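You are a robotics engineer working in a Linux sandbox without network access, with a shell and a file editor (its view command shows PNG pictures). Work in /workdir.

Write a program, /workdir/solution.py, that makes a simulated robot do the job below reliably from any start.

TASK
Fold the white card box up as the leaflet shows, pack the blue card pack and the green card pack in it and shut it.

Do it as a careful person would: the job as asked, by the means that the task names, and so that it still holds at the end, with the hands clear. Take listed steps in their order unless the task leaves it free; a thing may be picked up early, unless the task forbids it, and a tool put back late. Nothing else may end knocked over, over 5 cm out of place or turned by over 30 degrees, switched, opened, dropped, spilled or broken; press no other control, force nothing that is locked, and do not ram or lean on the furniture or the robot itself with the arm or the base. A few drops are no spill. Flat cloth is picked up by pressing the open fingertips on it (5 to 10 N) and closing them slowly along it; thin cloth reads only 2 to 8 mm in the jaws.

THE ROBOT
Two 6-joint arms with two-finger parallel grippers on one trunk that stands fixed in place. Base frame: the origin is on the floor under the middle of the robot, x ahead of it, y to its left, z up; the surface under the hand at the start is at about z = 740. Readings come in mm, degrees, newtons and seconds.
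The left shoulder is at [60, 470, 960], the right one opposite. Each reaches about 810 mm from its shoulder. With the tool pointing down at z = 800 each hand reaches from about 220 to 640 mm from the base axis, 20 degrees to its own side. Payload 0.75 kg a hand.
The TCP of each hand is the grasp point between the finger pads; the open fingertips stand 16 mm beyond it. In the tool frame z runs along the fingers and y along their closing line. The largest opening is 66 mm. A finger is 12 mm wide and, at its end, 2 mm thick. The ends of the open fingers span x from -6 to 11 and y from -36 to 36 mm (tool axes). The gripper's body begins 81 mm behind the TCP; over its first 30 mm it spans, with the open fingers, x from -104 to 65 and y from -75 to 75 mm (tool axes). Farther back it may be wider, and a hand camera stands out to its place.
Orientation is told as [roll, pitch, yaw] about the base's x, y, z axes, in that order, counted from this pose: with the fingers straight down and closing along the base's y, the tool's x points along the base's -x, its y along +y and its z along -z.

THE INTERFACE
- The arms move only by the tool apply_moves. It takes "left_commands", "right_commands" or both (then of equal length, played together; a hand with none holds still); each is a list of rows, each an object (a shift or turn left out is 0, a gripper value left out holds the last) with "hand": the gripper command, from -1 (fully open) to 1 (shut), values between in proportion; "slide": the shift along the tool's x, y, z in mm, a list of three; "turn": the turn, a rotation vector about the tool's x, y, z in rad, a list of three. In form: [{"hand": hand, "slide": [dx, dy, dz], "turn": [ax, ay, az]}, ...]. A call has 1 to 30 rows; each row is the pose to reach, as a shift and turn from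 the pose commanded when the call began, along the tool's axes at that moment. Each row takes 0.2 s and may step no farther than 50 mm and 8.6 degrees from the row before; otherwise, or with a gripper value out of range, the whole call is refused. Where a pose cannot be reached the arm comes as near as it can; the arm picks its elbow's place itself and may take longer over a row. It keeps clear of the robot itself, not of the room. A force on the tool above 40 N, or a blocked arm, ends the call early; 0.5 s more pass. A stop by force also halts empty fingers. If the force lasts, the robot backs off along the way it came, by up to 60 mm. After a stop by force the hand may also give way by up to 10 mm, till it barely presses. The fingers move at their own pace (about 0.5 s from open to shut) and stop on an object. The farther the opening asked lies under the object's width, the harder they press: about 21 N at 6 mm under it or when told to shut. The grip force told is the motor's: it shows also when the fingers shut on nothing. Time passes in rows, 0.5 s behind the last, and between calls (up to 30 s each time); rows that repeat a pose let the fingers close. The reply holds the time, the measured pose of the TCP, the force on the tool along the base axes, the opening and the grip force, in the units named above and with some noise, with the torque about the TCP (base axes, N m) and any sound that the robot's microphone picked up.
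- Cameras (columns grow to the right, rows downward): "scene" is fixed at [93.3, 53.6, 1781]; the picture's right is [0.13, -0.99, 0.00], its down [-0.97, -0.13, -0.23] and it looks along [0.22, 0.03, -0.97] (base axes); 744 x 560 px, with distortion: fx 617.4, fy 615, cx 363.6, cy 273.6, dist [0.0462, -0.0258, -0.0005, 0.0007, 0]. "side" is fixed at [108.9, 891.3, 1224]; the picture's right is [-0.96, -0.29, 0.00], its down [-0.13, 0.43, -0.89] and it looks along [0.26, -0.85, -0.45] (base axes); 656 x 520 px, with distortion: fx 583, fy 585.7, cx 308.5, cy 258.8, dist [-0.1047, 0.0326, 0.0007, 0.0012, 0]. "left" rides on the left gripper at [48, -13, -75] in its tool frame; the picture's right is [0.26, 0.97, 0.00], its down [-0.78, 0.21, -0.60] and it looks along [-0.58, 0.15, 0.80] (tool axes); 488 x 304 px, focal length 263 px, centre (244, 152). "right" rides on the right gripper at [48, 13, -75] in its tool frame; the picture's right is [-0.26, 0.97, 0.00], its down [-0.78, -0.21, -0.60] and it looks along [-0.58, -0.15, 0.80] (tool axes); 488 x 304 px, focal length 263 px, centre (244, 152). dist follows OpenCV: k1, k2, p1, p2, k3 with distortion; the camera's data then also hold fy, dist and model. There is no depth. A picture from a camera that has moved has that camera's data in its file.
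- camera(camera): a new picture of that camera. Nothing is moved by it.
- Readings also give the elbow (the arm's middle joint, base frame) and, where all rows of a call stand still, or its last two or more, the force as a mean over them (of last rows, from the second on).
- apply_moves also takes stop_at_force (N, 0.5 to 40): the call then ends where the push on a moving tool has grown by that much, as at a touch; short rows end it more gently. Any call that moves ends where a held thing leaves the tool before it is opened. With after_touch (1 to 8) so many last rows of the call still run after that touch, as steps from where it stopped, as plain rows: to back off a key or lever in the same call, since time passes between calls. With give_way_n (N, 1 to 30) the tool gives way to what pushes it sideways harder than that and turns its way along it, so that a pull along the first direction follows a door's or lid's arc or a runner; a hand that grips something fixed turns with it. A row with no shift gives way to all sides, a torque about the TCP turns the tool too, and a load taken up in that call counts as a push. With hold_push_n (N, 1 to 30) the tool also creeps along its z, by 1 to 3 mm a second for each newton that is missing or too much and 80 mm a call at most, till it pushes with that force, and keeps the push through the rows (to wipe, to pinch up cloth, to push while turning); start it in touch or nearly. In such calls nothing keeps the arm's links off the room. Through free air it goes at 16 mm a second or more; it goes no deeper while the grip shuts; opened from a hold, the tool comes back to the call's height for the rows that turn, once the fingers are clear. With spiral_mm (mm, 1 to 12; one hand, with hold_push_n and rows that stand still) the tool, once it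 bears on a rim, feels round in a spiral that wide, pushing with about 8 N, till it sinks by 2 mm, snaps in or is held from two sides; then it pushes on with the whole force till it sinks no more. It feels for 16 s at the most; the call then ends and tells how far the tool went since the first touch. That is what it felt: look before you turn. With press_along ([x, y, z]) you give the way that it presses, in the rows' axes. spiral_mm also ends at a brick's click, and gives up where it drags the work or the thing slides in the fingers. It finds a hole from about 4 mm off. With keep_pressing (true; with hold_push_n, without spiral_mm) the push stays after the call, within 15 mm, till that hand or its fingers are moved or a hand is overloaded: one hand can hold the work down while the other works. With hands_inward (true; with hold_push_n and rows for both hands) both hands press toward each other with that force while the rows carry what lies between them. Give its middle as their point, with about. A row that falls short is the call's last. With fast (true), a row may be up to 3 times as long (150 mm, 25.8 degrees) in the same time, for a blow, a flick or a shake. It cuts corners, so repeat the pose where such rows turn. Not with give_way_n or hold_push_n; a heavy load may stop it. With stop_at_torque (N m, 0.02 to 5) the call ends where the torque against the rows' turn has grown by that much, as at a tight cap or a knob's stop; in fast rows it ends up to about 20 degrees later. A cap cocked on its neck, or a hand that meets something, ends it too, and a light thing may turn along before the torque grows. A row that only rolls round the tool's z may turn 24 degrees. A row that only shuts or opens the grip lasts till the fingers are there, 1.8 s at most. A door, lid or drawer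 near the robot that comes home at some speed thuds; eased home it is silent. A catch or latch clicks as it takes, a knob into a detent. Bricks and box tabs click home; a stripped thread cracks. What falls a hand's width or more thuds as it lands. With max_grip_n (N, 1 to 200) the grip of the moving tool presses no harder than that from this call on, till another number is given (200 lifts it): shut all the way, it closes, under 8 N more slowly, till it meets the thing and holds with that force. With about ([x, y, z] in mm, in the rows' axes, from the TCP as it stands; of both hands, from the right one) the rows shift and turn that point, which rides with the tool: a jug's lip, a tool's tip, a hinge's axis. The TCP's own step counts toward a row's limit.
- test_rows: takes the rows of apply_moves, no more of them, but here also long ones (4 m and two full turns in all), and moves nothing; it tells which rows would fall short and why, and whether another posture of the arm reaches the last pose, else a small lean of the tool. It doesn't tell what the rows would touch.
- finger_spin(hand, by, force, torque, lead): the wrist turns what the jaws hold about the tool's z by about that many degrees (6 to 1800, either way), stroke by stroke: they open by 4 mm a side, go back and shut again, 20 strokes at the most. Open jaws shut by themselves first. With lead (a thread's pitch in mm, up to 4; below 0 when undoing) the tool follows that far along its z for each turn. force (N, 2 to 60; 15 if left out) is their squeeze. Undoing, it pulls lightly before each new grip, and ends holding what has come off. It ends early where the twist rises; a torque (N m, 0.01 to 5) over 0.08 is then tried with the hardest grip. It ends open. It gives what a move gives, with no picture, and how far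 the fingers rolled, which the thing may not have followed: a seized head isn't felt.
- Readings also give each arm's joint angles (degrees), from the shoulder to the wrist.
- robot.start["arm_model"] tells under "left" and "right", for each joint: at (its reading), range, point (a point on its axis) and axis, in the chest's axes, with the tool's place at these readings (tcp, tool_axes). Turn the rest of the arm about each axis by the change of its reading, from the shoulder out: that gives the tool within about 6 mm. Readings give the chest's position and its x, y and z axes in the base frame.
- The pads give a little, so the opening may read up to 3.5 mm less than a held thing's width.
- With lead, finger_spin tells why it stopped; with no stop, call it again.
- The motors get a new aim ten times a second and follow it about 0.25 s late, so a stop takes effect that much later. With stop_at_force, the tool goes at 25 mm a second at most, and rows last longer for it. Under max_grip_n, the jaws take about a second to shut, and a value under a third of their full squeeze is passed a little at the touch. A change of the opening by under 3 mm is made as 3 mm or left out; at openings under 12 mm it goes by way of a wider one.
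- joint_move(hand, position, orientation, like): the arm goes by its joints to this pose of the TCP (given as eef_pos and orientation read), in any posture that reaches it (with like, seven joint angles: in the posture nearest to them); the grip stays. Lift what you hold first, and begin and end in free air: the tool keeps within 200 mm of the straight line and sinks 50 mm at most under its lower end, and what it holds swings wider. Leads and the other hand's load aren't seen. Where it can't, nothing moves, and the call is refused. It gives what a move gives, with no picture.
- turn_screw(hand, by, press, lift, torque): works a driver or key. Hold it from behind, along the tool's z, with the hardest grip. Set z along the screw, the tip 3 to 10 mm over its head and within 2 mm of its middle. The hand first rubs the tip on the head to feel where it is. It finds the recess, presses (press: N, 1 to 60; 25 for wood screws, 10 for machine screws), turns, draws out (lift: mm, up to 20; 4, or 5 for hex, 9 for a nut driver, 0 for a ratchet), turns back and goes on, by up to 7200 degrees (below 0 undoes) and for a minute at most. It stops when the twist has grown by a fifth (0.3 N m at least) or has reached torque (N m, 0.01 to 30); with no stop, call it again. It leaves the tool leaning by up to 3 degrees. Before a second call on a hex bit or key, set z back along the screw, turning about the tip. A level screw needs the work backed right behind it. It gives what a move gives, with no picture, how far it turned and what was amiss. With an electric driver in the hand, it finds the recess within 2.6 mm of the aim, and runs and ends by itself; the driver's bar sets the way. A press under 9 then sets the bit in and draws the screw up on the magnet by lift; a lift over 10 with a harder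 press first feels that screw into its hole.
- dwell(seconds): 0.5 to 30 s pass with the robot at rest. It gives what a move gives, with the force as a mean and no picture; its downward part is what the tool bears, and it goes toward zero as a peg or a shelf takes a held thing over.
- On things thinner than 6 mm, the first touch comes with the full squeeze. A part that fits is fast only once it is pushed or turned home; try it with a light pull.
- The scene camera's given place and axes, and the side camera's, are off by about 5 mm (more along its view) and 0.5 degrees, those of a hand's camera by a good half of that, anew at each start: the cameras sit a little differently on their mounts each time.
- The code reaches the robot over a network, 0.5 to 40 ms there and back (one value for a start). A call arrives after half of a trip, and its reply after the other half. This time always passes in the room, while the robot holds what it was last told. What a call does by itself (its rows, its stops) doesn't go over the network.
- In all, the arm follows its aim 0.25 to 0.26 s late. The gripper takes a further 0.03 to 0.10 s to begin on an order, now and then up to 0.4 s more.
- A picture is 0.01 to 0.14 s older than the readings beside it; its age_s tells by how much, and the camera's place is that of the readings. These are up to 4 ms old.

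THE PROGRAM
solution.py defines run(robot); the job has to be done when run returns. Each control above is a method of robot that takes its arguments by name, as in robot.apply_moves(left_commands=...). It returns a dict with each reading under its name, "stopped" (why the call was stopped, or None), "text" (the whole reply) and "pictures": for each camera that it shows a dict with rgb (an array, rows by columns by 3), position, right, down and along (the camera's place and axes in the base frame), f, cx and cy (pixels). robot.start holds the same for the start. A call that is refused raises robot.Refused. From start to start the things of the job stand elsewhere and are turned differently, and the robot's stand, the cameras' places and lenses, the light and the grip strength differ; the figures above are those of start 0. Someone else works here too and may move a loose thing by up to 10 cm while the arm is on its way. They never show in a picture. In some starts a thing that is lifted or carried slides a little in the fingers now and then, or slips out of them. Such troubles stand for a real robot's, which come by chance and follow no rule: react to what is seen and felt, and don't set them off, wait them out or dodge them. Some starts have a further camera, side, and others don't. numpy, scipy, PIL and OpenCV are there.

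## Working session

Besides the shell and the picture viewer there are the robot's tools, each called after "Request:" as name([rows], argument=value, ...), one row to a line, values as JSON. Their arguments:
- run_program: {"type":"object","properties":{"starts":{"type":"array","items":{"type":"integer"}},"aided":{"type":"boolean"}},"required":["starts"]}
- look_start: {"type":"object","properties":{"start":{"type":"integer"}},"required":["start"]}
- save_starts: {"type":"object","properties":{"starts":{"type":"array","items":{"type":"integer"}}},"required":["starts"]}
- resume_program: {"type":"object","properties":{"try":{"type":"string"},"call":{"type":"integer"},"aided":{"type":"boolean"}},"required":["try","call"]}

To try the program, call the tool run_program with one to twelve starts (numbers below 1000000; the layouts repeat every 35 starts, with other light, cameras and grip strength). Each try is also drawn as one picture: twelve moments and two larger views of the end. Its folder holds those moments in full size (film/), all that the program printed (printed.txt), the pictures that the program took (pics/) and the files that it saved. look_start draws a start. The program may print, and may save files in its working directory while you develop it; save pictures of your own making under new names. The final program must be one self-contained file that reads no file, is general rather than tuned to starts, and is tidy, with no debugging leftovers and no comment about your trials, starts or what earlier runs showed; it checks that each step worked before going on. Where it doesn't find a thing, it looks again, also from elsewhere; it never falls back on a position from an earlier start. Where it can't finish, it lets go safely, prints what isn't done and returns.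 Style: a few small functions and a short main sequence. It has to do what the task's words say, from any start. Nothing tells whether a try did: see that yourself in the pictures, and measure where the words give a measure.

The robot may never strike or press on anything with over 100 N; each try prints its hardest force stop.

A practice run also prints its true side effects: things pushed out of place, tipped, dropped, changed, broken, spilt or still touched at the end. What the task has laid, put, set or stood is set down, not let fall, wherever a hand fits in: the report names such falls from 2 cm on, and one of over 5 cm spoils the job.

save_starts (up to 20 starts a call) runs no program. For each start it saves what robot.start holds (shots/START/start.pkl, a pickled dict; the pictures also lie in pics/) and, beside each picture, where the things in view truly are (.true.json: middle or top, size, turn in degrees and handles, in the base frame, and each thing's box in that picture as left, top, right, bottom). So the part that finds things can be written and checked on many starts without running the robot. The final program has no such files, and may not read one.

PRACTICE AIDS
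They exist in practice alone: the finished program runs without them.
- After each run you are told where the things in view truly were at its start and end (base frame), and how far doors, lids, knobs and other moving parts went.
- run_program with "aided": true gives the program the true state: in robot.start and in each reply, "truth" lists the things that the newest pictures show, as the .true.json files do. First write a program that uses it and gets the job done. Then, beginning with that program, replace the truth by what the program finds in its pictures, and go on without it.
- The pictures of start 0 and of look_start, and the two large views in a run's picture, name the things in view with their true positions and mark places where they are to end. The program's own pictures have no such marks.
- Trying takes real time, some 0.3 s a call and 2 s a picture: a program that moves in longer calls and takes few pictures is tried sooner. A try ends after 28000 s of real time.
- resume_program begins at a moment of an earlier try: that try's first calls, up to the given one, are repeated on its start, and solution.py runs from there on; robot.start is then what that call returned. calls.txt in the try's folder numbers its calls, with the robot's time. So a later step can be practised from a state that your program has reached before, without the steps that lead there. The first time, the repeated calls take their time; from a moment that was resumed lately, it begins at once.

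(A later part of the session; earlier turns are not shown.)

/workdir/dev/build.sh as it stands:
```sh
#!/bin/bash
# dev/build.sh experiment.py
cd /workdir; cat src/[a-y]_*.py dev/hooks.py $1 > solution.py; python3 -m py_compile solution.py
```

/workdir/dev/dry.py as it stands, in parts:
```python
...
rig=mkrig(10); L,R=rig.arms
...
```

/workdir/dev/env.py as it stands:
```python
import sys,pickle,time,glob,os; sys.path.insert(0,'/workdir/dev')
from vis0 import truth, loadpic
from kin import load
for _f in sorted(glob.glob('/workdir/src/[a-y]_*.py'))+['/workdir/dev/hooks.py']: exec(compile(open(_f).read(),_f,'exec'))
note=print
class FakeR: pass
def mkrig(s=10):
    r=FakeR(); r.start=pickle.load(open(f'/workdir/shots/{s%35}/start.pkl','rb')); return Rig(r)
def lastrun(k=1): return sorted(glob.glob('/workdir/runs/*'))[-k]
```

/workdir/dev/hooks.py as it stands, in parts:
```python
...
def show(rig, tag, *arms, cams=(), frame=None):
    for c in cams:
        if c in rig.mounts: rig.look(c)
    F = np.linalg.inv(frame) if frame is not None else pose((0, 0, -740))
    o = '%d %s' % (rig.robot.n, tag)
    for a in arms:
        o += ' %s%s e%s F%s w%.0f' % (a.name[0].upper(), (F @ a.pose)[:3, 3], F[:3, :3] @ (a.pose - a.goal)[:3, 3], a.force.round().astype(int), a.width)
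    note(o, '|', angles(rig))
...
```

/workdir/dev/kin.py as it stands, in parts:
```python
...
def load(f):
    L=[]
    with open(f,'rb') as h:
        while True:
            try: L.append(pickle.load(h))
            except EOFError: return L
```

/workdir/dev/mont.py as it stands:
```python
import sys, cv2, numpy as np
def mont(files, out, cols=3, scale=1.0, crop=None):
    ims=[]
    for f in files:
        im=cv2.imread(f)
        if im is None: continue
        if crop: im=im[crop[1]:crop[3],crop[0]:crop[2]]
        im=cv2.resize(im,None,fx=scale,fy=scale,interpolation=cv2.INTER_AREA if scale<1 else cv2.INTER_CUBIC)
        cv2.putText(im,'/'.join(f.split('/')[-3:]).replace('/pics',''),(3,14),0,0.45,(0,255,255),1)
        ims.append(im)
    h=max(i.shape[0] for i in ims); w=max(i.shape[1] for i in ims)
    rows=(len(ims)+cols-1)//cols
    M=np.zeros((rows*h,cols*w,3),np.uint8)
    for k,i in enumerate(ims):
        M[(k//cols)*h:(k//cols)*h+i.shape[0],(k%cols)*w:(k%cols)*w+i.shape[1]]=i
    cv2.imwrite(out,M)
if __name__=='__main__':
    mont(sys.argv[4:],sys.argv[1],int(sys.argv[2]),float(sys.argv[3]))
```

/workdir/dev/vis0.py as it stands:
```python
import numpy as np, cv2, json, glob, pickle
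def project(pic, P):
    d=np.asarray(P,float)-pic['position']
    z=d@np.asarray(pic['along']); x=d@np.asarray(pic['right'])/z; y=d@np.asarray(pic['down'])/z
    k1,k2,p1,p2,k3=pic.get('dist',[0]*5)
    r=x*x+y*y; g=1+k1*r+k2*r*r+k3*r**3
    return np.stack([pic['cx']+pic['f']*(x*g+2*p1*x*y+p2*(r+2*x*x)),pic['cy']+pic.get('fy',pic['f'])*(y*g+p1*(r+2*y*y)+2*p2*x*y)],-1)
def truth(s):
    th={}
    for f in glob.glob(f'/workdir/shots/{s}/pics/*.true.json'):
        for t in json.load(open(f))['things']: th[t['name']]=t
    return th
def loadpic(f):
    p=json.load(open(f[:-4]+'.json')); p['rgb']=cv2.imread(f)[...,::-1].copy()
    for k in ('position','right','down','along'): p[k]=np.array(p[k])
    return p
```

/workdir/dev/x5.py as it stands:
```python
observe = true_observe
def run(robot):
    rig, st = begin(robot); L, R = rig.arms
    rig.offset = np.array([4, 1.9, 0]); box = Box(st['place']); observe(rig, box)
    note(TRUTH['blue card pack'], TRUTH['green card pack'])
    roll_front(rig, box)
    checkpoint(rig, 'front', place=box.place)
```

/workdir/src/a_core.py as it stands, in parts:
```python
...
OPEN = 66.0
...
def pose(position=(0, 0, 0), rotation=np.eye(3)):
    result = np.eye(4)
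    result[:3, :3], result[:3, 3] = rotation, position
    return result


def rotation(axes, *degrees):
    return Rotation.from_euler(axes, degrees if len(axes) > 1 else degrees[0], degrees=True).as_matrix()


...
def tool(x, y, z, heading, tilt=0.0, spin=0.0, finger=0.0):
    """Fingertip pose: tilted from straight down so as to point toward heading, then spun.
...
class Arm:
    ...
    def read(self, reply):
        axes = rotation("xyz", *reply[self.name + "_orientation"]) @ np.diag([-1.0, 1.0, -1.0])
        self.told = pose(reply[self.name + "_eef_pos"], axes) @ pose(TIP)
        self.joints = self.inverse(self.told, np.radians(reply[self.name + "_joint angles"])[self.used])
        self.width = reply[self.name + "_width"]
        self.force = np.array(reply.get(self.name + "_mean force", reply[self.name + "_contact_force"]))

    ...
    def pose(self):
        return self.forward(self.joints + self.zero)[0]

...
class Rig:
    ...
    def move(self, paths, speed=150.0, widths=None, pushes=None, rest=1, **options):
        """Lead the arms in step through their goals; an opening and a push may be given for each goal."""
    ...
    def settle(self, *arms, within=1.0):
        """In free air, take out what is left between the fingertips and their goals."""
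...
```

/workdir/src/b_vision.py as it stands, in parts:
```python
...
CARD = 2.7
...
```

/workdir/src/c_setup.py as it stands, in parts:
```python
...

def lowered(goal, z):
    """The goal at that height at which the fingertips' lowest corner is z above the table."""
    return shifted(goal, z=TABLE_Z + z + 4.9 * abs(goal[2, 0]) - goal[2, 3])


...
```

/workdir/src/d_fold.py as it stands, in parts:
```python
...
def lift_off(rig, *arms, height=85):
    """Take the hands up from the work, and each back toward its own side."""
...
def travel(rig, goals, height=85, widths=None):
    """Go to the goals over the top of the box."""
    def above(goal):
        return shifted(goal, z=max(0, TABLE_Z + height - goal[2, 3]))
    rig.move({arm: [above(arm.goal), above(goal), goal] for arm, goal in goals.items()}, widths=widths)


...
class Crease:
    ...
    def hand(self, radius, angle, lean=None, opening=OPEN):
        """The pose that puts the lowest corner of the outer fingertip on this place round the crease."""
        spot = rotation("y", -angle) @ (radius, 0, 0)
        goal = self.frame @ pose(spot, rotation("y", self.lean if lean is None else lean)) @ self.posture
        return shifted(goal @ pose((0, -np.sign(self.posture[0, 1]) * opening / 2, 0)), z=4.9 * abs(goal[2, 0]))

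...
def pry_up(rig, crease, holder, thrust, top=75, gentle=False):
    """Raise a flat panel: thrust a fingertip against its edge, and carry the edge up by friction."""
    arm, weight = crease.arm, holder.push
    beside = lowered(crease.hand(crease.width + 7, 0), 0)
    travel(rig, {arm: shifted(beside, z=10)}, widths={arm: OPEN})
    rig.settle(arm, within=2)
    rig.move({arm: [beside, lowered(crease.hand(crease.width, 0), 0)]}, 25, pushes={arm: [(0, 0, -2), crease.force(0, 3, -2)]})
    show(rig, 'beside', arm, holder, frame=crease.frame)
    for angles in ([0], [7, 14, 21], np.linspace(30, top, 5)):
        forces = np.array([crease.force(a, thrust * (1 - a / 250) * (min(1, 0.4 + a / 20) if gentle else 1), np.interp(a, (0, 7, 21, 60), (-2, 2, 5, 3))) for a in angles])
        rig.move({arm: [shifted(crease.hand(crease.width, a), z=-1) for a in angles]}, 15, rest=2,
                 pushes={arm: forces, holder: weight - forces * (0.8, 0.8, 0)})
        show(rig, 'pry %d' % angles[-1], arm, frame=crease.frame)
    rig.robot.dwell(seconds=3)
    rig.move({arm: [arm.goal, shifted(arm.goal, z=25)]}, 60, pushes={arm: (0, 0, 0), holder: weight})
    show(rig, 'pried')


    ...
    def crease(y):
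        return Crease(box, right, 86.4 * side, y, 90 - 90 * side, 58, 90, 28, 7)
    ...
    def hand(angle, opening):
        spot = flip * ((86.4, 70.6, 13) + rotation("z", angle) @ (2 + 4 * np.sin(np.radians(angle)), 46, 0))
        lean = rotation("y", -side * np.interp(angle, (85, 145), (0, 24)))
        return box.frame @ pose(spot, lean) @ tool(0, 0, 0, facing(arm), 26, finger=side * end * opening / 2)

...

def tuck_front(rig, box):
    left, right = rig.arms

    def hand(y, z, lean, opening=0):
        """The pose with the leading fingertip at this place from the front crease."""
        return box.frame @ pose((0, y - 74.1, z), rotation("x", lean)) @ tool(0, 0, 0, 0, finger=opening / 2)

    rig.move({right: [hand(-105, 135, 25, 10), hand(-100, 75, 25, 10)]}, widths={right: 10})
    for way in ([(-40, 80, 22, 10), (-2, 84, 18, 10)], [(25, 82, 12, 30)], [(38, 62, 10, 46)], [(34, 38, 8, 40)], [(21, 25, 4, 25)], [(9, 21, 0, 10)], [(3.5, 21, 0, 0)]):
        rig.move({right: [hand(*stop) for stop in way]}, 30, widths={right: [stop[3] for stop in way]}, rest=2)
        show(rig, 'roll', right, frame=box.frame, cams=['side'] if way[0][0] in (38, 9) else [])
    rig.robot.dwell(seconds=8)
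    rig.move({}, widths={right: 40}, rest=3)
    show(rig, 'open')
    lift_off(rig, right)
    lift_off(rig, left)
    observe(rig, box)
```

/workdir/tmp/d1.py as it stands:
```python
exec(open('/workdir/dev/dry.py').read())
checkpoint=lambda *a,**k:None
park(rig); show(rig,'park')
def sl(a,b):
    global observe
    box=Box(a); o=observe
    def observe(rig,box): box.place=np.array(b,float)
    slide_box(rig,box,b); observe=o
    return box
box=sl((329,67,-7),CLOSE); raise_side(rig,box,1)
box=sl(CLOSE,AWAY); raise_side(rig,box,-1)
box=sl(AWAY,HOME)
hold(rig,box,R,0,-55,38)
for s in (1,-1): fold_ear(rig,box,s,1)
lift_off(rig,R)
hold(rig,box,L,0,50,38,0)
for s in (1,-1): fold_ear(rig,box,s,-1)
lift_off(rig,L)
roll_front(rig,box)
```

View /workdir/runs/019_start10/film.png

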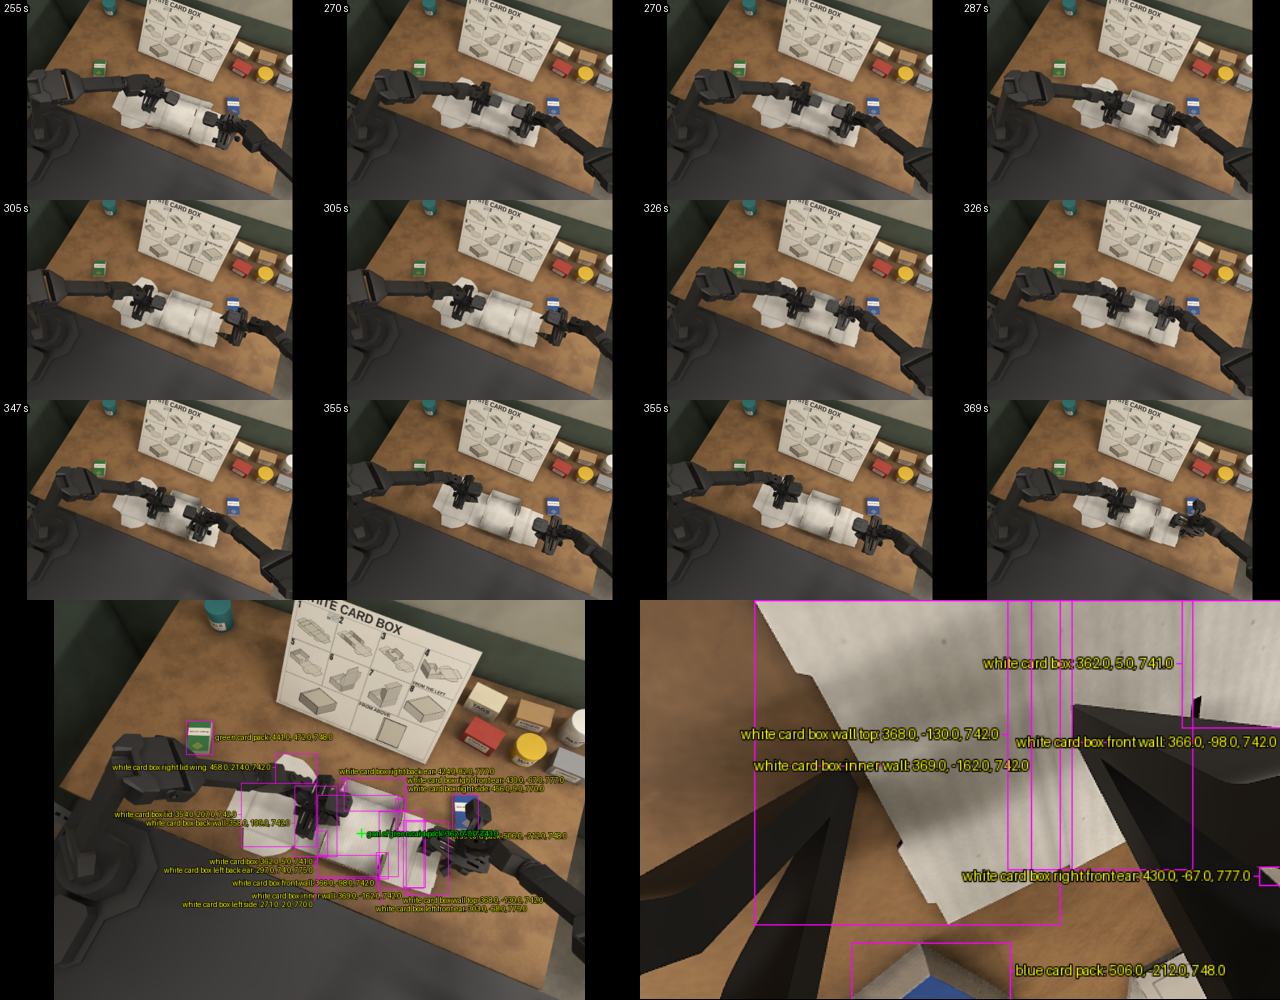

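```bash
cd /workdir && cat > tmp/t.py <<'E'
exec(open('/workdir/dev/env.py').read())
f=open(lastrun()+'/trace.pkl','rb')
while 1:
    try: d=pickle.load(f)
    except: break
    for a in ('left','right'):
        if a in d['moved']: print(d['n'],a,d[a]['pose'][:3,3],d[a]['goal'][:3,3],d[a]['pose'][:3,2],d[a]['pose'][:3,1],d[a]['force'],d[a]['width'])
E
python3 tmp/t.py
```

```text
158 left [363.6  60.4 757. ] [363.1  58.9 757.7] [ 0.  -0.6 -0.8] [1. 0. 0.] [-1.3  1.7  1.8] 0.0
159 left [364.5  59.8 746.1] [363.1  58.9 745.7] [ 0.  -0.6 -0.8] [1. 0. 0.] [-3.7  1.9 22.3] 0.0
160 right [ 373.3 -161.1  752. ] [ 371.4 -161.3  750. ] [-0.   0.3 -0.9] [-0.   0.9  0.3] [-0.3 -1.4  7.8] 65.9
161 right [ 373.3 -161.2  751.9] [ 371.4 -161.3  750. ] [-0.   0.3 -0.9] [-0.   0.9  0.3] [-1.5 -1.4 10.8] 65.6
162 right [ 373.4 -161.2  751.6] [ 371.4 -161.3  750. ] [-0.   0.3 -0.9] [-0.   0.9  0.3] [-1.1 -2.1 10.3] 65.3
163 right [ 373.3 -161.3  751.6] [ 371.4 -161.3  750. ] [-0.   0.3 -0.9] [-0.   0.9  0.3] [ 0.  -1.9 11.9] 65.3
164 right [ 373.2 -161.4  751.8] [ 371.4 -161.3  750. ] [-0.   0.3 -0.9] [-0.   0.9  0.3] [-0.3 -2.2 13. ] 65.3
```

```bash
cd /workdir && python3 - <<'E'
import re
p='src/c_setup.py'; s=open(p).read()
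s=s.replace('''def lowered(goal, z):''','''def lowered(goal, z, opening=OPEN):''').replace('''4.9 * abs(goal[2, 0]) - goal[2, 3])''','''4.9 * abs(goal[2, 0]) + opening / 2 * abs(goal[2, 1]) - goal[2, 3])''')
open(p,'w').write(s)
p='src/d_fold.py'; s=open(p).read()
s=s.replace("lowered(crease.hand(crease.width + 7, 0), 0)","lowered(crease.hand(crease.width + 7, 0), -2)").replace("lowered(crease.hand(crease.width, 0), 0)]","lowered(crease.hand(crease.width, 0), -2)]")
open(p,'w').write(s)
E
dev/build.sh dev/x5.py
```

```text
(no output)
```

Request:
resume_program(try="018_start10", call=155, aided=true)

```text
start 10: the program crashed; ended at 420 s after 30 calls; force stops 1, the hardest at 40 N; side effects: order box is still touched; order box roll is still touched; order box inner is still touched; picture: runs/020_start10/film.png
truly, at the start (base frame, mm): white card box middle [325.0, 65.0, 741.0], turned -7.0 degrees; blue card pack middle [506.0, -212.0, 748.0], turned 19.0 degrees; white card box inside top [325.0, 67.0, 743.0], turned -7.0 degrees; green card pack middle [441.0, 472.0, 748.0], turned 21.0 degrees; white card box right lid wing middle [454.0, 256.0, 741.0], turned to 0.0 degrees (shut 90.0, open 0.0); white card box lid flap middle [362.0, 358.0, 741.0], turned to 0.0 degrees (shut 90.0, open 0.0); white card box lid middle [350.0, 265.0, 741.0], turned to -0.0 degrees (shut 90.0, open 0.0); white card box right back ear middle [452.0, 151.0, 741.0], turned to 0.0 degrees (shut 90.0, open 0.0); white card box front wall middle [312.0, -37.0, 741.0], turned to -0.0 degrees (shut 90.0, open 0.0); white card box wall top middle [308.0, -69.0, 741.0], turned to -0.0 degrees (shut 90.0, open 0.0); white card box inner wall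 middle [305.0, -101.0, 741.0], turned to -0.0 degrees (shut 90.0, open 0.0); white card box left front ear middle [198.0, -20.0, 741.0], turned to -0.0 degrees (shut 90.0, open 0.0); white card box back wall middle [338.0, 168.0, 741.0], turned to -0.0 degrees (shut 90.0, open 0.0); white card box left lid wing middle [248.0, 281.0, 741.0], turned to 0.0 degrees (shut 90.0, open 0.0); white card box left side middle [211.0, 80.0, 741.0], turned to -0.0 degrees (shut 90.0, open 0.0); white card box right front ear middle [427.0, -48.0, 741.0], turned to -0.0 degrees (shut 90.0, open 0.0)
truly, at the end (base frame, mm): white card box middle [363.0, 6.0, 741.0], turned 2.0 degrees; blue card pack middle [506.0, -212.0, 748.0], turned 19.0 degrees; white card box inside top [363.0, 7.0, 743.0], turned 2.0 degrees; green card pack middle [441.0, 472.0, 748.0], turned 21.0 degrees; white card box wall top middle [366.0, -60.0, 802.0], turned to 35.2 degrees (shut 90.0, open 0.0); white card box inner wall middle [365.0, -29.0, 806.0], turned to 45.0 degrees (shut 90.0, open 0.0); white card box back wall middle [359.0, 109.0, 742.0], turned to 0.1 degrees (shut 90.0, open 0.0); white card box front wall middle [366.0, -65.0, 771.0], turned to 95.9 degrees (shut 90.0, open 0.0); white card box right back ear middle [425.0, 83.0, 776.0], turned to 82.4 degrees (shut 90.0, open 0.0); white card box left back ear middle [296.0, 74.0, 776.0], turned to 88.9 degrees (shut 90.0, open 0.0); white card box right front ear middle [435.0, -45.0, 775.0], turned to 125.7 degrees (shut 90.0, open 0.0); white card box left front ear middle [296.0, -51.0, 775.0], turned to 124.0 degrees (shut 90.0, open 0.0); white card box right side middle [456.0, 9.0, 770.0], turned to 77.4 degrees (shut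 90.0, open 0.0); white card box left side middle [270.0, 2.0, 770.0], turned to 76.6 degrees (shut 90.0, open 0.0); white card box lid middle [355.0, 207.0, 742.0], turned to -0.1 degrees (shut 90.0, open 0.0); white card box right lid wing middle [459.0, 214.0, 742.0], turned to 0.1 degrees (shut 90.0, open 0.0)
truly, parts that move: white card box right lid wing turns from 90 (shut) to 0 (open) degrees: 0 at the start, 0 to 0.1 on the way, 0.1 at the end; white card box lid flap turns from 90 (shut) to 0 (open) degrees: 0 at the start, 0 to 0 on the way, 0 at the end; white card box lid turns from 90 (shut) to 0 (open) degrees: -0 at the start, -0.1 to -0 on the way, -0.1 at the end; white card box right back ear turns from 90 (shut) to 0 (open) degrees: 0 at the start, 0 to 82.6 on the way, 82.4 at the end; white card box front wall turns from 90 (shut) to 0 (open) degrees: -0 at the start, -0 to 96.5 on the way, 95.9 at the end; white card box wall top turns from 90 (shut) to 0 (open) degrees: -0 at the start, -2.5 to 35.2 on the way, 35.2 at the end; white card box inner wall turns from 90 (shut) to 0 (open) degrees: -0 at the start, -0 to 48.5 on the way, 45 at the end; white card box left front ear turns from 90 (shut) to 0 (open) degrees: -0 at the start, -0 to 126.6 on the way, 124 at the end
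Traceback (most recent call last):
  File "solution.py", line 805, in run
    roll_front(rig, box)
    ~~~~~~~~~~^^^^^^^^^^
  File "solution.py", line 682, in roll_front
    tuck_front(rig, box)
    ~~~~~~~~~~^^^^^^^^^^
  File "solution.py", line 694, in tuck_front
    rig.move({right: [hand(*stop) for stop in way]}, 30, widths={right: [stop[3] for stop in way]}, rest=2)
    ~~~~~~~~^^^^^^^^^^^^^^^^^^^^^^^^^^^^^^^^^^^^^^^^^^^^^^^^^^^^^^^^^^^^^^^^^^^^^^^^^^^^^^^^^^^^^^^^^^^^^^^
  File "solution.py", line 175, in move
    self.send({arm: rows[first:first + 30] for arm, rows in steps.items()}, options)
    ~~~~~~~~~^^^^^^^^^^^^^^^^^^^^^^^^^^^^^^^^^^^^^^^^^^^^^^^^^^^^^^^^^^^^^^^^^^^^^^^
  File "solution.py", line 762, in send
    ok = _send(rig, *a)
  File "solution.py", line 187, in send
    raise Failed(reply["stopped"])
<run_path>.Failed: stopped in row 4 (right hand): the force on the tool passed its limit at 40 N (the readings are from after the stop); the commanded pose is now the measured one
```

```bash
cd /workdir && cat $(ls -d runs/* | tail -1)/log.txt
```

```text
resumed /workdir/runs/018_start10/cp_355.0_361.2_318.4.pkl 0.10000000000002274
157 observe | box[361   7 742] 2 t0 SF=76 SN=80 eFF=82 eNF=89 eFB=83 eNB=89
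{'name': 'blue card pack', 'centre': [506.0, -212.0, 748.0], 'size': [85.0, 55.0, 17.0], 'yaw': 19.0, 'tilt': 0, 'foot_top_z': [740.0, 757.0]} {'name': 'green card pack', 'centre': [441.0, 472.0, 748.0], 'size': [85.0, 55.0, 17.0], 'yaw': 21.0, 'tilt': 0, 'foot_top_z': [740.0, 757.0]}
162 beside R[29.6  1.1 10.5] e[1.8 1.1 2.5] F[ -4 -10   9] w66 L[-186.6    1.9    4.6] e[-1.1  1.9  0.2] F[-3  4 23] w0 | box[362   6 741] 2 t0 SF=76 SN=80 eFF=82 eNF=89 eFB=83 eNB=89
163 pry 0 R[29.4  1.  10.4] e[1.6 1.  0.1] F[-2 -9  1] w66 | box[362   6 741] 2 t0 SF=76 SN=80 eFF=82 eNF=89 eFB=83 eNB=89
164 pry 21 R[24.7  2.3 34.4] e[0.8 2.3 3.1] F[ -2 -14   0] w66 | box[363   6 741] 3 t0 SF=76 SN=80 eFF=82 eNF=89 eFB=83 eNB=89 rim=12 in=12
165 pry 75 R[-23.2  -8.4  63.4] e[-7.4 -8.4 -3.7] F[-2 -2  0] w66 | box[363   5 741] 3 t0 SF=76 SN=80 eFF=82 eNF=89 eFB=83 eNB=89 rim=-1 in=19
167 pried | box[363   5 741] 3 t0 SF=76 SN=80 eFF=82 eNF=89 eFB=83 eNB=89 rim=-1 in=19
170 under R[   1.9 -124.5   43.9] e[ 1.9 -2.6  0.1] F[-2 -4  1] w66 | box[363   5 741] 3 t0 SF=76 SN=80 eFF=82 eNF=89 eFB=83 eNB=89 F=10 rim=8 in=35
171 gripped R[  -0.2 -143.5   30.1] e[-0.2  6.6  2.8] F[3 5 0] w2 | box[362   5 742] 2 t0 SF=76 SN=80 eFF=82 eNF=89 eFB=83 eNB=89 F=17 rim=7 in=34
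173 up R[ -0.8 -78.2  89.8] e[-0.8 -4.1 -2.5] F[-6 -6 -2] w2 | box[362   5 748] 2 t5 SF=76 SN=80 eFF=87 eNF=89 eFB=82 eNB=89 F=82 rim=-2 in=7 B=5
177 let go | box[362   5 741] 2 t0 SF=76 SN=80 eFF=82 eNF=89 eFB=82 eNB=89 F=46 in=18
CHECKPOINT front up call 178 t 407.3
180 roll R[  3.8 -84.   82.3] e[ 3.8 -3.2 -0.1] F[-2 -4  1] w10 | box[362   5 741] 2 t0 SF=76 SN=80 eFF=88 eNF=89 eFB=82 eNB=89 F=84 rim=3 in=24
181 roll R[  5.4 -68.5  78.9] e[ 5.4 -4.7  0.1] F[-3 -6  2] w29 | box[362   5 741] 2 t0 SF=76 SN=79 eFF=106 eNF=118 eFB=82 eNB=89 F=94 rim=10 in=36
183 roll R[  6.  -61.5  64.7] e[ 6.  -2.8  6.7] F[-5 -9  8] w45 | box[362   5 741] 2 t0 SF=76 SN=76 eFF=119 eNF=126 eFB=82 eNB=89 F=96 rim=29 in=48
184 roll R[  7.8 -57.2  63.4] e[ 7.8  2.7 28.2] F[-13 -20  31] w40 | box[363   6 741] 2 t0 SF=77 SN=76 eFF=122 eNF=126 eFB=82 eNB=89 F=96 rim=34 in=45
   !! call 185 ['stopped in row 4 (right hand): the force on the tool passed its limit at 40 N (the readings are from after the stop); the commanded pose is now the measured one']
```

```bash
cd /workdir && ls runs/020_start10/pics; python3 - <<'E'
import sys,glob; sys.path.insert(0,'dev')
from mont import mont
mont(sorted(glob.glob('runs/020_start10/pics/*side.png'))[-4:],'tmp/m.png',2,2.0,(160,60,480,330))
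E
```

```text
194_scene.json
194_scene.png
195_side.json
195_side.png
209_side.json
209_side.png
212_side.json
212_side.png
217_side.json
217_side.png
223_side.json
223_side.png
```

View /workdir/tmp/m.png

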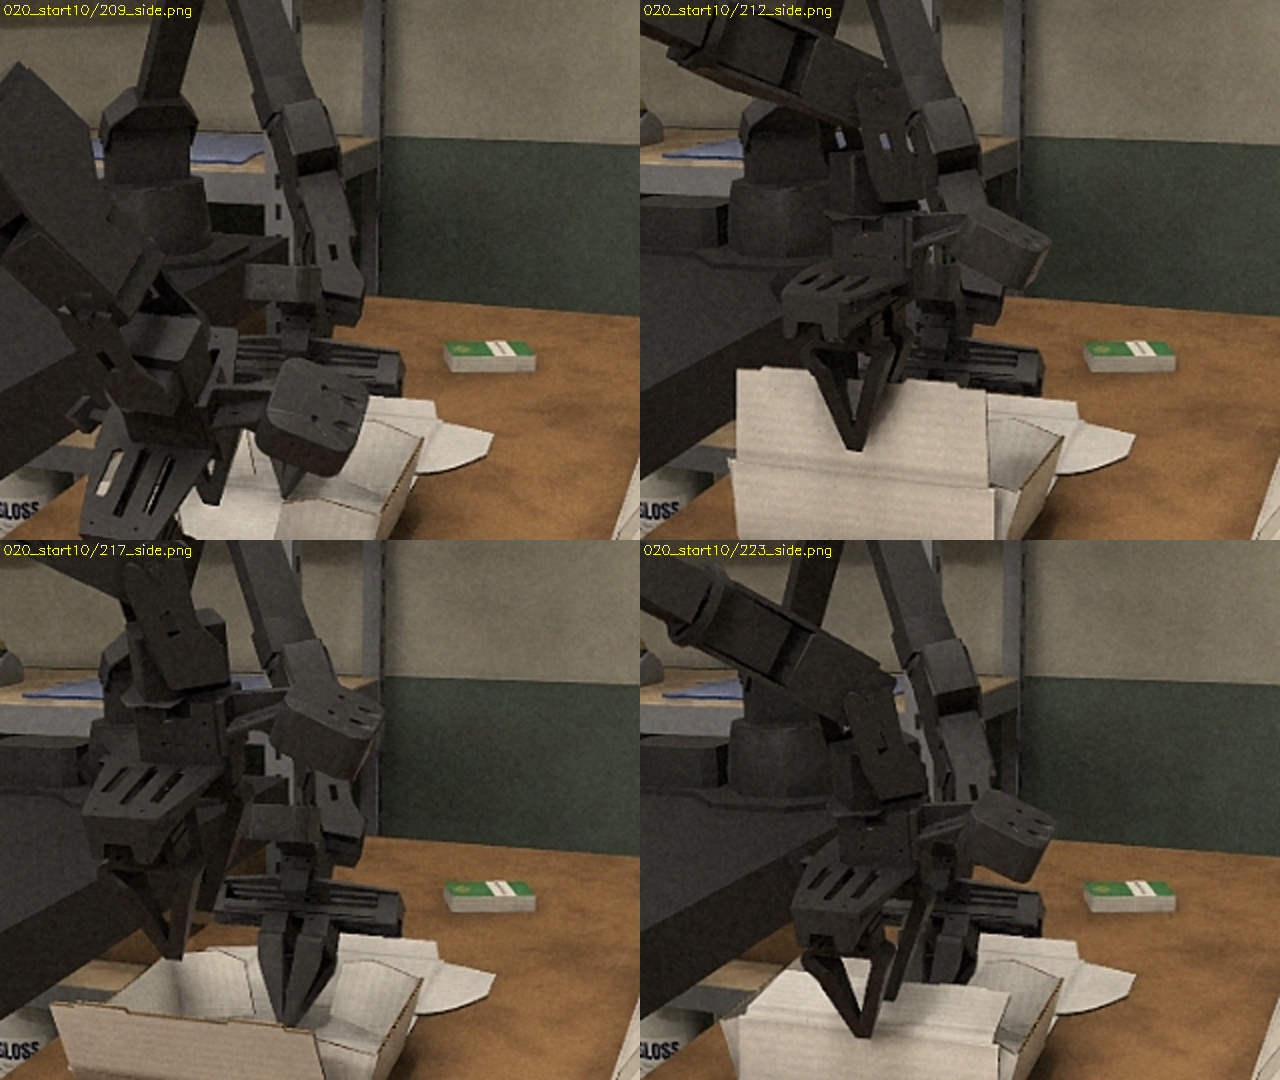

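```bash
cd /workdir && python3 - <<'E'
p='src/d_fold.py'; s=open(p).read()
s=s[:s.index('def tuck_front')]+'''def on_inner_wall(box, front, bend, radius, lean, opening=0):
    """The pose with the leading fingertip on the inner wall, for these angles of the front wall and the roll."""
    spot = rotation("x", -front) @ ((0, -58, 0) + rotation("x", -bend / 2) @ (0, -6.8, 0) + rotation("x", -bend) @ (0, -radius, 0))
    return box.frame @ pose(spot + (0, -74.1, CARD / 2), rotation("x", lean)) @ tool(0, 0, 0, 0, finger=opening / 2)


def tuck_front(rig, box):
    left, right = rig.arms
    travel(rig, {right: on_inner_wall(box, 32, 12, 42, 40, 62)}, 140, {right: 62})
    for way in ([(46, 18, 40, 62), (70, 30, 32, 62), (84, 50, 20, 62)], [(85, 70, 15, 62), (85, 90, 10, 62)], [(86, 110, 8, 58)], [(87, 130, 5, 48)], [(88, 150, 3, 34)], [(89, 168, 0, 18)], [(90, 176, 0, 10)], [(90, 185, 0, 0)]):
        rig.move({right: [on_inner_wall(box, f, b, 42, l, o) for f, b, l, o in way]}, 30, widths={right: [stop[3] for stop in way]}, rest=2)
        show(rig, 'roll', right, frame=box.frame, cams=['side'] if way[0][1] in (110, 150) else [])
    rig.robot.dwell(seconds=8)
    rig.move({}, widths={right: 40}, rest=3)
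    show(rig, 'open')
    lift_off(rig, right)
    lift_off(rig, left)
    observe(rig, box)
'''
open(p,'w').write(s)
E
sed -i 's/^    roll_front(rig, box)/    tuck_front(rig, box)/; /note(TRUTH/d' dev/x5.py; dev/build.sh dev/x5.py; python3 tmp/d1.py | tail -11
```

```text
let go 4s {}
roll 8s {}
roll 2s {}
roll 2s {}
roll 2s {}
roll 1s {}
roll 1s {}
roll 1s {}
roll 1s {}
open 1s {}
observe 5s {}
```

Request:
resume_program(try="020_start10", call=178, aided=true)

```text
start 10: the program crashed; ended at 422 s after 9 calls; force stops 1, the hardest at 49 N; side effects: order box is still touched; order box roll is still touched; order box inner is still touched; picture: runs/021_start10/film.png
truly, at the start (base frame, mm): white card box middle [325.0, 65.0, 741.0], turned -7.0 degrees; blue card pack middle [506.0, -212.0, 748.0], turned 19.0 degrees; white card box inside top [325.0, 67.0, 743.0], turned -7.0 degrees; green card pack middle [441.0, 472.0, 748.0], turned 21.0 degrees; white card box right lid wing middle [454.0, 256.0, 741.0], turned to 0.0 degrees (shut 90.0, open 0.0); white card box lid flap middle [362.0, 358.0, 741.0], turned to 0.0 degrees (shut 90.0, open 0.0); white card box lid middle [350.0, 265.0, 741.0], turned to -0.0 degrees (shut 90.0, open 0.0); white card box right back ear middle [452.0, 151.0, 741.0], turned to 0.0 degrees (shut 90.0, open 0.0); white card box front wall middle [312.0, -37.0, 741.0], turned to -0.0 degrees (shut 90.0, open 0.0); white card box wall top middle [308.0, -69.0, 741.0], turned to -0.0 degrees (shut 90.0, open 0.0); white card box inner wall middle [305.0, -101.0, 741.0], turned to -0.0 degrees (shut 90.0, open 0.0); white card box left front ear middle [198.0, -20.0, 741.0], turned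 to -0.0 degrees (shut 90.0, open 0.0); white card box back wall middle [338.0, 168.0, 741.0], turned to -0.0 degrees (shut 90.0, open 0.0); white card box left lid wing middle [248.0, 281.0, 741.0], turned to 0.0 degrees (shut 90.0, open 0.0); white card box left side middle [211.0, 80.0, 741.0], turned to -0.0 degrees (shut 90.0, open 0.0); white card box right front ear middle [427.0, -48.0, 741.0], turned to -0.0 degrees (shut 90.0, open 0.0)
truly, at the end (base frame, mm): white card box middle [363.0, 6.0, 741.0], turned 2.0 degrees; blue card pack middle [506.0, -212.0, 748.0], turned 19.0 degrees; white card box inside top [363.0, 7.0, 743.0], turned 2.0 degrees; green card pack middle [441.0, 472.0, 748.0], turned 21.0 degrees; white card box inner wall middle [364.0, -35.0, 804.0], turned to 75.9 degrees (shut 90.0, open 0.0); white card box wall top middle [365.0, -64.0, 803.0], turned to 14.3 degrees (shut 90.0, open 0.0); white card box back wall middle [359.0, 109.0, 742.0], turned to 0.1 degrees (shut 90.0, open 0.0); white card box front wall middle [365.0, -67.0, 771.0], turned to 93.2 degrees (shut 90.0, open 0.0); white card box left back ear middle [298.0, 75.0, 775.0], turned to 88.9 degrees (shut 90.0, open 0.0); white card box right back ear middle [424.0, 82.0, 776.0], turned to 82.4 degrees (shut 90.0, open 0.0); white card box right front ear middle [429.0, -55.0, 776.0], turned to 105.1 degrees (shut 90.0, open 0.0); white card box left front ear middle [301.0, -57.0, 775.0], turned to 110.3 degrees (shut 90.0, open 0.0); white card box right side middle [455.0, 9.0, 770.0], turned to 78.6 degrees (shut 90.0, open 0.0); white card box left side middle [271.0, 2.0, 770.0], turned to 80.1 degrees (shut 90.0, open 0.0); white card box lid middle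 [355.0, 207.0, 742.0], turned to -0.1 degrees (shut 90.0, open 0.0); white card box right lid wing middle [459.0, 214.0, 742.0], turned to 0.1 degrees (shut 90.0, open 0.0)
truly, parts that move: white card box right lid wing turns from 90 (shut) to 0 (open) degrees: 0 at the start, 0 to 0.1 on the way, 0.1 at the end; white card box lid flap turns from 90 (shut) to 0 (open) degrees: 0 at the start, 0 to 0 on the way, 0 at the end; white card box lid turns from 90 (shut) to 0 (open) degrees: -0 at the start, -0.1 to -0 on the way, -0.1 at the end; white card box right back ear turns from 90 (shut) to 0 (open) degrees: 0 at the start, 0 to 82.6 on the way, 82.4 at the end; white card box front wall turns from 90 (shut) to 0 (open) degrees: -0 at the start, -0 to 93.6 on the way, 93.2 at the end; white card box wall top turns from 90 (shut) to 0 (open) degrees: -0 at the start, -2.5 to 16.9 on the way, 14.3 at the end; white card box inner wall turns from 90 (shut) to 0 (open) degrees: -0 at the start, -0 to 75.9 on the way, 75.9 at the end; white card box left front ear turns from 90 (shut) to 0 (open) degrees: -0 at the start, -0 to 113.5 on the way, 110.3 at the end
Traceback (most recent call last):
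  File "solution.py", line 805, in run
    tuck_front(rig, box)
    ~~~~~~~~~~^^^^^^^^^^
  File "solution.py", line 695, in tuck_front
    rig.move({right: [on_inner_wall(box, f, b, 42, l, o) for f, b, l, o in way]}, 30, widths={right: [stop[3] for stop in way]}, rest=2)
    ~~~~~~~~^^^^^^^^^^^^^^^^^^^^^^^^^^^^^^^^^^^^^^^^^^^^^^^^^^^^^^^^^^^^^^^^^^^^^^^^^^^^^^^^^^^^^^^^^^^^^^^^^^^^^^^^^^^^^^^^^^^^^^^^^^^^
  File "solution.py", line 175, in move
    self.send({arm: rows[first:first + 30] for arm, rows in steps.items()}, options)
    ~~~~~~~~~^^^^^^^^^^^^^^^^^^^^^^^^^^^^^^^^^^^^^^^^^^^^^^^^^^^^^^^^^^^^^^^^^^^^^^^
  File "solution.py", line 763, in send
    ok = _send(rig, *a)
  File "solution.py", line 187, in send
    raise Failed(reply["stopped"])
<run_path>.Failed: stopped in row 4 (right hand): the force on the tool passed its limit at 49 N (the readings are from after the stop); the commanded pose is now the measured one
```

```bash
cd /workdir && cat $(ls -d runs/* | tail -1)/log.txt
```

```text
resumed /workdir/runs/020_start10/cp_407.3_363.5_370.6.pkl 0.10000000000002274
180 observe | box[362   5 741] 2 t0 SF=76 SN=80 eFF=82 eNF=89 eFB=82 eNB=89 F=46 in=18
182 roll R[  3.6 -81.   85.6] e[ 3.6 -3.1  0.5] F[-3 -4  1] w62 | box[362   5 741] 2 t0 SF=76 SN=80 eFF=92 eNF=92 eFB=82 eNB=89 F=91 rim=6 in=31
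183 roll R[  3.8 -63.3  67.6] e[3.8 0.2 5. ] F[-3 -5  5] w62 | box[362   5 741] 2 t0 SF=76 SN=80 eFF=103 eNF=110 eFB=82 eNB=89 F=93 rim=17 in=60
185 roll R[  5.  -59.6  64.2] e[ 5.   1.6 16.3] F[-10 -14  20] w58 | box[362   5 741] 2 t0 SF=77 SN=80 eFF=105 eNF=114 eFB=82 eNB=89 F=94 rim=16 in=67
186 roll R[  5.5 -55.4  62.9] e[ 5.5  6.1 27.8] F[-13 -18  30] w49 | box[363   5 741] 2 t0 SF=78 SN=80 eFF=106 eNF=114 eFB=82 eNB=89 F=94 rim=17 in=71
   !! call 187 ['stopped in row 4 (right hand): the force on the tool passed its limit at 49 N (the readings are from after the stop); the commanded pose is now the measured one']
```

```bash
cd /workdir && grep -h -E "fold 1[2-9]|held|folded" runs/01[1-4]*/log.txt | cut -c1-220; echo; grep -h -E "ear free|observe" runs/018*/log.txt | cut -c1-200
```

```text
66 held 10 | box[324  67 741] -9 t0 SF=88 eNB=1
73 held 30 | box[324  66 742] -9 t0 SF=88 eNB=1
94 held 20 | box[327  67 741] -8 t0 SF=135 eFF=-1 eFB=-1 eNB=1
66 fold 152 R[-58.9  -1.7  35.2] e[12.7 -1.7  8.3] F[ 5 -1 11] w66 | box[315  27 741] -1 t0 SF=132 eFB=-14 eNB=1
67 held R[-58.9  -1.7  35.2] e[12.7 -1.7  8.3] F[ 5 -1 11] w66 | box[315  27 741] -1 t0 SF=132 eFB=-14 eNB=1
69 folded | box[315  27 741] -1 t0 SF=78 eFB=-1 eNB=1
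111 fold 152 R[-58.5  -2.2  36.6] e[13.1 -2.2  9.6] F[-2 -3  1] w66 | box[372  20 741] 6 t0 SF=78 eFB=-1 eNB=1
112 held R[-58.5  -2.2  36.6] e[13.1 -2.2  9.6] F[-2 -3  1] w66 | box[372  20 741] 6 t0 SF=78 eFB=-1 eNB=1
114 folded | box[372  20 741] 6 t0 SF=78 eFB=-1 eNB=1
54 fold 152 R[-63.5   0.9  32.5] e[8.1 0.9 5.5] F[ 4 -1 12] w66 | box[318   7 741] -3 t0 SF=141 eFF=-12 eFB=-12
55 held R[-63.5   0.9  32.5] e[8.1 0.9 5.5] F[ 4 -1 12] w66 | box[318   7 741] -3 t0 SF=143 eFF=-18 eFB=-18
57 folded | box[319   7 741] -3 t0 SF=85 eFF=-7 eFB=-7
89 fold 152 R[-72.9  -1.5  31.1] e[-1.3 -1.5  4.1] F[ -9 -10  16] w66 | box[353   5 741] 25 t0 SF=78 SN=146 eFF=-7 eNF=-26 eFB=-7 eNB=-26
90 held R[-72.9  -1.5  31.1] e[-1.3 -1.5  4.1] F[ -9 -10  16] w66 | box[353   5 741] 25 t0 SF=78 SN=148 eFF=-7 eNF=-32 eFB=-7 eNB=-32
92 folded | box[353   5 741] 25 t0 SF=78 SN=88 eFF=-7 eNF=-16 eFB=-7 eNB=-16
123 held L[85.5 42.7 44.9] e[ 7.1 10.1  2.9] F[-2  4  1] w20 | box[361   9 741] 2 t0 SF=112 SN=84 eFF=-7 eNF=-16 eFB=1 eNB=-16
132 held L[-75.   39.   43.8] e[3.4 6.4 1.8] F[-2  3  0] w20 | box[324   1 742] 15 t0 SF=85 SN=84 eFF=-7 eNF=-16 eNB=-16
146 held R[ 92.7 -27.2  71.8] e[14.3  5.4 29.8] F[-4 -4  0] w20 | box[325   1 741] 15 t0 SF=85 SN=84 eFF=-7 eNB=-16
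155 held R[-63.4 -22.6  67. ] e[15. 10. 25.] F[-2 -3  1] w20 | box[325   1 741] 15 t0 SF=85 SN=84 eNF=-16 eNB=-16

116 observe | box[359   7 742] 2 t0 SF=78 SN=84 eFF=-7 eNF=-16 eFB=-7 eNB=-16
125 ear free | box[360   8 741] 2 t0 SF=76 SN=84 eFF=-7 eNF=-16 eFB=83 eNB=-16
132 ear free | box[360   8 741] 2 t0 SF=76 SN=81 eFF=-7 eNF=-16 eFB=83 eNB=89
135 observe | box[360   8 742] 2 t0 SF=76 SN=81 eFF=-7 eNF=-16 eFB=83 eNB=89
144 ear free | box[361   7 741] 2 t0 SF=76 SN=81 eFF=82 eNF=-16 eFB=83 eNB=89
151 ear free | box[361   7 741] 2 t0 SF=76 SN=80 eFF=82 eNF=89 eFB=83 eNB=89
154 observe | box[361   7 742] 2 t0 SF=76 SN=80 eFF=82 eNF=89 eFB=83 eNB=89
```

```bash
cd /workdir && python3 - <<'E'
p='src/d_fold.py'; s=open(p).read()
s=s.replace('''def on_inner_wall''','''def hold_sides_up(rig, box):
    """Lay the left fingers across the back ears and draw them together: the sides stand upright and the box is held."""
    left = rig.left
    over, resting, drawn = [box.frame @ tool(0, 27, z, -90, 62) for z in (70, 54, 44)]
    travel(rig, {left: over}, widths={left: OPEN})
    rig.settle(left, within=2)
    rig.move({left: resting}, 20, pushes={left: (0, 0, -5)}, rest=2)
    show(rig, 'on ears', left, frame=box.frame, cams=['side'])
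    rig.move({left: drawn}, 4, widths={left: 38}, rest=2)
    show(rig, 'drawn', left, frame=box.frame)
    rig.move({}, pushes={left: (0, 0, -15)}, rest=2)
    show(rig, 'pressed', left, frame=box.frame, cams=['side'])


def on_inner_wall''')
open(p,'w').write(s)
E
sed -i 's/^    tuck_front(rig, box)/    lift_off(rig, L); hold_sides_up(rig, box); checkpoint(rig, "held", place=box.place); tuck_front(rig, box)/' dev/x5.py; dev/build.sh dev/x5.py; (cat tmp/d1.py; echo 'hold_sides_up(rig,box); tuck_front(rig,box)') > tmp/d2.py; python3 tmp/d2.py | tail -13
```

```text
on ears 4s {}
drawn 4s {}
pressed 2s {}
roll 8s {}
roll 2s {}
roll 2s {}
roll 2s {}
roll 1s {}
roll 1s {}
roll 1s {}
roll 1s {}
open 1s {}
observe 5s {}
```

Request:
resume_program(try="020_start10", call=178, aided=true)

```text
start 10: the program crashed; ended at 438 s after 20 calls; force stops 0; side effects: order box front is still touched; order box inner is still touched; order box right back ear is still touched; order box left back ear is still touched; picture: runs/022_start10/film.png
truly, at the start (base frame, mm): white card box middle [325.0, 65.0, 741.0], turned -7.0 degrees; blue card pack middle [506.0, -212.0, 748.0], turned 19.0 degrees; white card box inside top [325.0, 67.0, 743.0], turned -7.0 degrees; green card pack middle [441.0, 472.0, 748.0], turned 21.0 degrees; white card box right lid wing middle [454.0, 256.0, 741.0], turned to 0.0 degrees (shut 90.0, open 0.0); white card box lid flap middle [362.0, 358.0, 741.0], turned to 0.0 degrees (shut 90.0, open 0.0); white card box lid middle [350.0, 265.0, 741.0], turned to -0.0 degrees (shut 90.0, open 0.0); white card box right back ear middle [452.0, 151.0, 741.0], turned to 0.0 degrees (shut 90.0, open 0.0); white card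 box front wall middle [312.0, -37.0, 741.0], turned to -0.0 degrees (shut 90.0, open 0.0); white card box wall top middle [308.0, -69.0, 741.0], turned to -0.0 degrees (shut 90.0, open 0.0); white card box inner wall middle [305.0, -101.0, 741.0], turned to -0.0 degrees (shut 90.0, open 0.0); white card box left front ear middle [198.0, -20.0, 741.0], turned to -0.0 degrees (shut 90.0, open 0.0); white card box back wall middle [338.0, 168.0, 741.0], turned to -0.0 degrees (shut 90.0, open 0.0); white card box left lid wing middle [248.0, 281.0, 741.0], turned to 0.0 degrees (shut 90.0, open 0.0); white card box left side middle [211.0, 80.0, 741.0], turned to -0.0 degrees (shut 90.0, open 0.0); white card box right front ear middle [427.0, -48.0, 741.0], turned to -0.0 degrees (shut 90.0, open 0.0)
truly, at the end (base frame, mm): white card box middle [363.0, 6.0, 741.0], turned 2.0 degrees; blue card pack middle [506.0, -212.0, 748.0], turned 19.0 degrees; white card box inside top [363.0, 7.0, 743.0], turned 2.0 degrees; green card pack middle [441.0, 472.0, 748.0], turned 21.0 degrees; white card box inner wall middle [366.0, -60.0, 775.0], turned to 121.4 degrees (shut 90.0, open 0.0); white card box front wall middle [366.0, -68.0, 771.0], turned to 90.4 degrees (shut 90.0, open 0.0); white card box wall top middle [366.0, -65.0, 802.0], turned to 53.9 degrees (shut 90.0, open 0.0); white card box right front ear middle [423.0, -63.0, 771.0], turned to 90.0 degrees (shut 90.0, open 0.0); white card box left back ear middle [304.0, 72.0, 770.0], turned to 94.5 degrees (shut 90.0, open 0.0); white card box right back ear middle [418.0, 80.0, 771.0], turned to 86.4 degrees (shut 90.0, open 0.0); white card box back wall middle [360.0, 109.0, 742.0], turned to 0.0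 degrees (shut 90.0, open 0.0); white card box left side middle [278.0, 2.0, 771.0], turned to 91.5 degrees (shut 90.0, open 0.0); white card box right side middle [450.0, 9.0, 771.0], turned to 89.3 degrees (shut 90.0, open 0.0); white card box lid middle [356.0, 207.0, 742.0], turned to -0.0 degrees (shut 90.0, open 0.0); white card box left lid wing middle [252.0, 206.0, 742.0], turned to 0.1 degrees (shut 90.0, open 0.0); white card box right lid wing middle [460.0, 214.0, 742.0], turned to 0.1 degrees (shut 90.0, open 0.0)
truly, parts that move: white card box right lid wing turns from 90 (shut) to 0 (open) degrees: 0 at the start, 0 to 0.1 on the way, 0.1 at the end; white card box lid flap turns from 90 (shut) to 0 (open) degrees: 0 at the start, 0 to 0 on the way, 0 at the end; white card box lid turns from 90 (shut) to 0 (open) degrees: -0 at the start, -0.1 to -0 on the way, -0 at the end; white card box right back ear turns from 90 (shut) to 0 (open) degrees: 0 at the start, 0 to 86.4 on the way, 86.4 at the end; white card box front wall turns from 90 (shut) to 0 (open) degrees: -0 at the start, -0 to 90.4 on the way, 90.4 at the end; white card box wall top turns from 90 (shut) to 0 (open) degrees: -0 at the start, -0 to 53.9 on the way, 53.9 at the end; white card box inner wall turns from 90 (shut) to 0 (open) degrees: -0 at the start, -0 to 121.4 on the way, 121.4 at the end; white card box left front ear turns from 90 (shut) to 0 (open) degrees: -0 at the start, -0 to 90 on the way, 90 at the end
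Traceback (most recent call last):
  File "solution.py", line 819, in run
    lift_off(rig, L); hold_sides_up(rig, box); checkpoint(rig, "held", place=box.place); tuck_front(rig, box)
                                                                                         ~~~~~~~~~~^^^^^^^^^^
  File "solution.py", line 709, in tuck_front
    rig.move({right: [on_inner_wall(box, f, b, 42, l, o) for f, b, l, o in way]}, 30, widths={right: [stop[3] for stop in way]}, rest=2)
    ~~~~~~~~^^^^^^^^^^^^^^^^^^^^^^^^^^^^^^^^^^^^^^^^^^^^^^^^^^^^^^^^^^^^^^^^^^^^^^^^^^^^^^^^^^^^^^^^^^^^^^^^^^^^^^^^^^^^^^^^^^^^^^^^^^^^
  File "solution.py", line 175, in move
    self.send({arm: rows[first:first + 30] for arm, rows in steps.items()}, options)
    ~~~~~~~~~^^^^^^^^^^^^^^^^^^^^^^^^^^^^^^^^^^^^^^^^^^^^^^^^^^^^^^^^^^^^^^^^^^^^^^^
  File "solution.py", line 777, in send
    ok = _send(rig, *a)
  File "solution.py", line 187, in send
    raise Failed(reply["stopped"])
<run_path>.Failed: stopped in row 3 (right hand): the held thing left the tool; the commanded pose is now the measured one
```

```bash
cd /workdir && cat $(ls -d runs/* | tail -1)/log.txt
```

```text
resumed /workdir/runs/020_start10/cp_407.3_363.5_370.6.pkl 0.10000000000002274
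180 observe | box[362   5 741] 2 t0 SF=76 SN=80 eFF=82 eNF=89 eFB=82 eNB=89 F=46 in=18
184 on ears L[-0.2 26.9 54.3] e[-0.2 -0.1  0.3] F[-4  3  8] w65 | box[362   5 741] 2 t0 SF=75 SN=83 eFF=82 eNF=89 eFB=85 eNB=91 F=46 in=18
185 drawn L[-0.6 25.8 45.4] e[-0.6 -1.2  1.4] F[-4  3 11] w37 | box[362   5 741] 2 t0 SF=88 SN=92 eFF=84 eNF=89 eFB=85 eNB=92 F=44 in=18
187 pressed L[-0.8 25.9 44.9] e[-0.8 -1.1  0.9] F[-4  3 21] w36 | box[362   5 741] 2 t0 SF=89 SN=92 eFF=86 eNF=89 eFB=85 eNB=93 F=44 in=18
CHECKPOINT held call 188 t 420.8
190 roll R[  3.3 -80.8  84.9] e[ 3.3 -2.9 -0.1] F[-3 -4  1] w62 | box[363   4 741] 2 t0 SF=89 SN=92 eFF=90 eNF=90 eFB=85 eNB=93 F=90 rim=7 in=33
191 roll R[  3.5 -64.8  64.7] e[ 3.5 -1.3  2.1] F[-3 -5  4] w62 | box[363   4 741] 2 t0 SF=89 SN=92 eFF=90 eNF=90 eFB=85 eNB=93 F=90 rim=31 in=52
193 roll R[  3.9 -60.4  52.5] e[3.9 0.8 4.6] F[-3 -4  4] w59 | box[363   4 741] 2 t0 SF=89 SN=92 eFF=90 eNF=90 eFB=85 eNB=93 F=90 rim=46 in=55
194 roll R[  4.2 -59.1  40.6] e[4.2 2.4 5.5] F[-2 -2  5] w49 | box[363   4 741] 2 t0 SF=89 SN=92 eFF=90 eNF=90 eFB=85 eNB=93 F=90 rim=50 in=72
196 roll R[  2.  -59.5  30.3] e[2.  4.9 5.5] F[-2 -1  4] w34 | box[363   4 741] 2 t0 SF=89 SN=92 eFF=90 eNF=90 eFB=85 eNB=93 F=90 rim=50 in=91
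197 roll R[  3.5 -66.7  23.5] e[3.5 1.2 4.2] F[-3 -5  4] w18 | box[363   4 741] 2 t0 SF=89 SN=92 eFF=90 eNF=90 eFB=85 eNB=93 F=90 rim=51 in=114
   !! call 198 ['stopped in row 3 (right hand): the held thing left the tool; the commanded pose is now the measured one']
```

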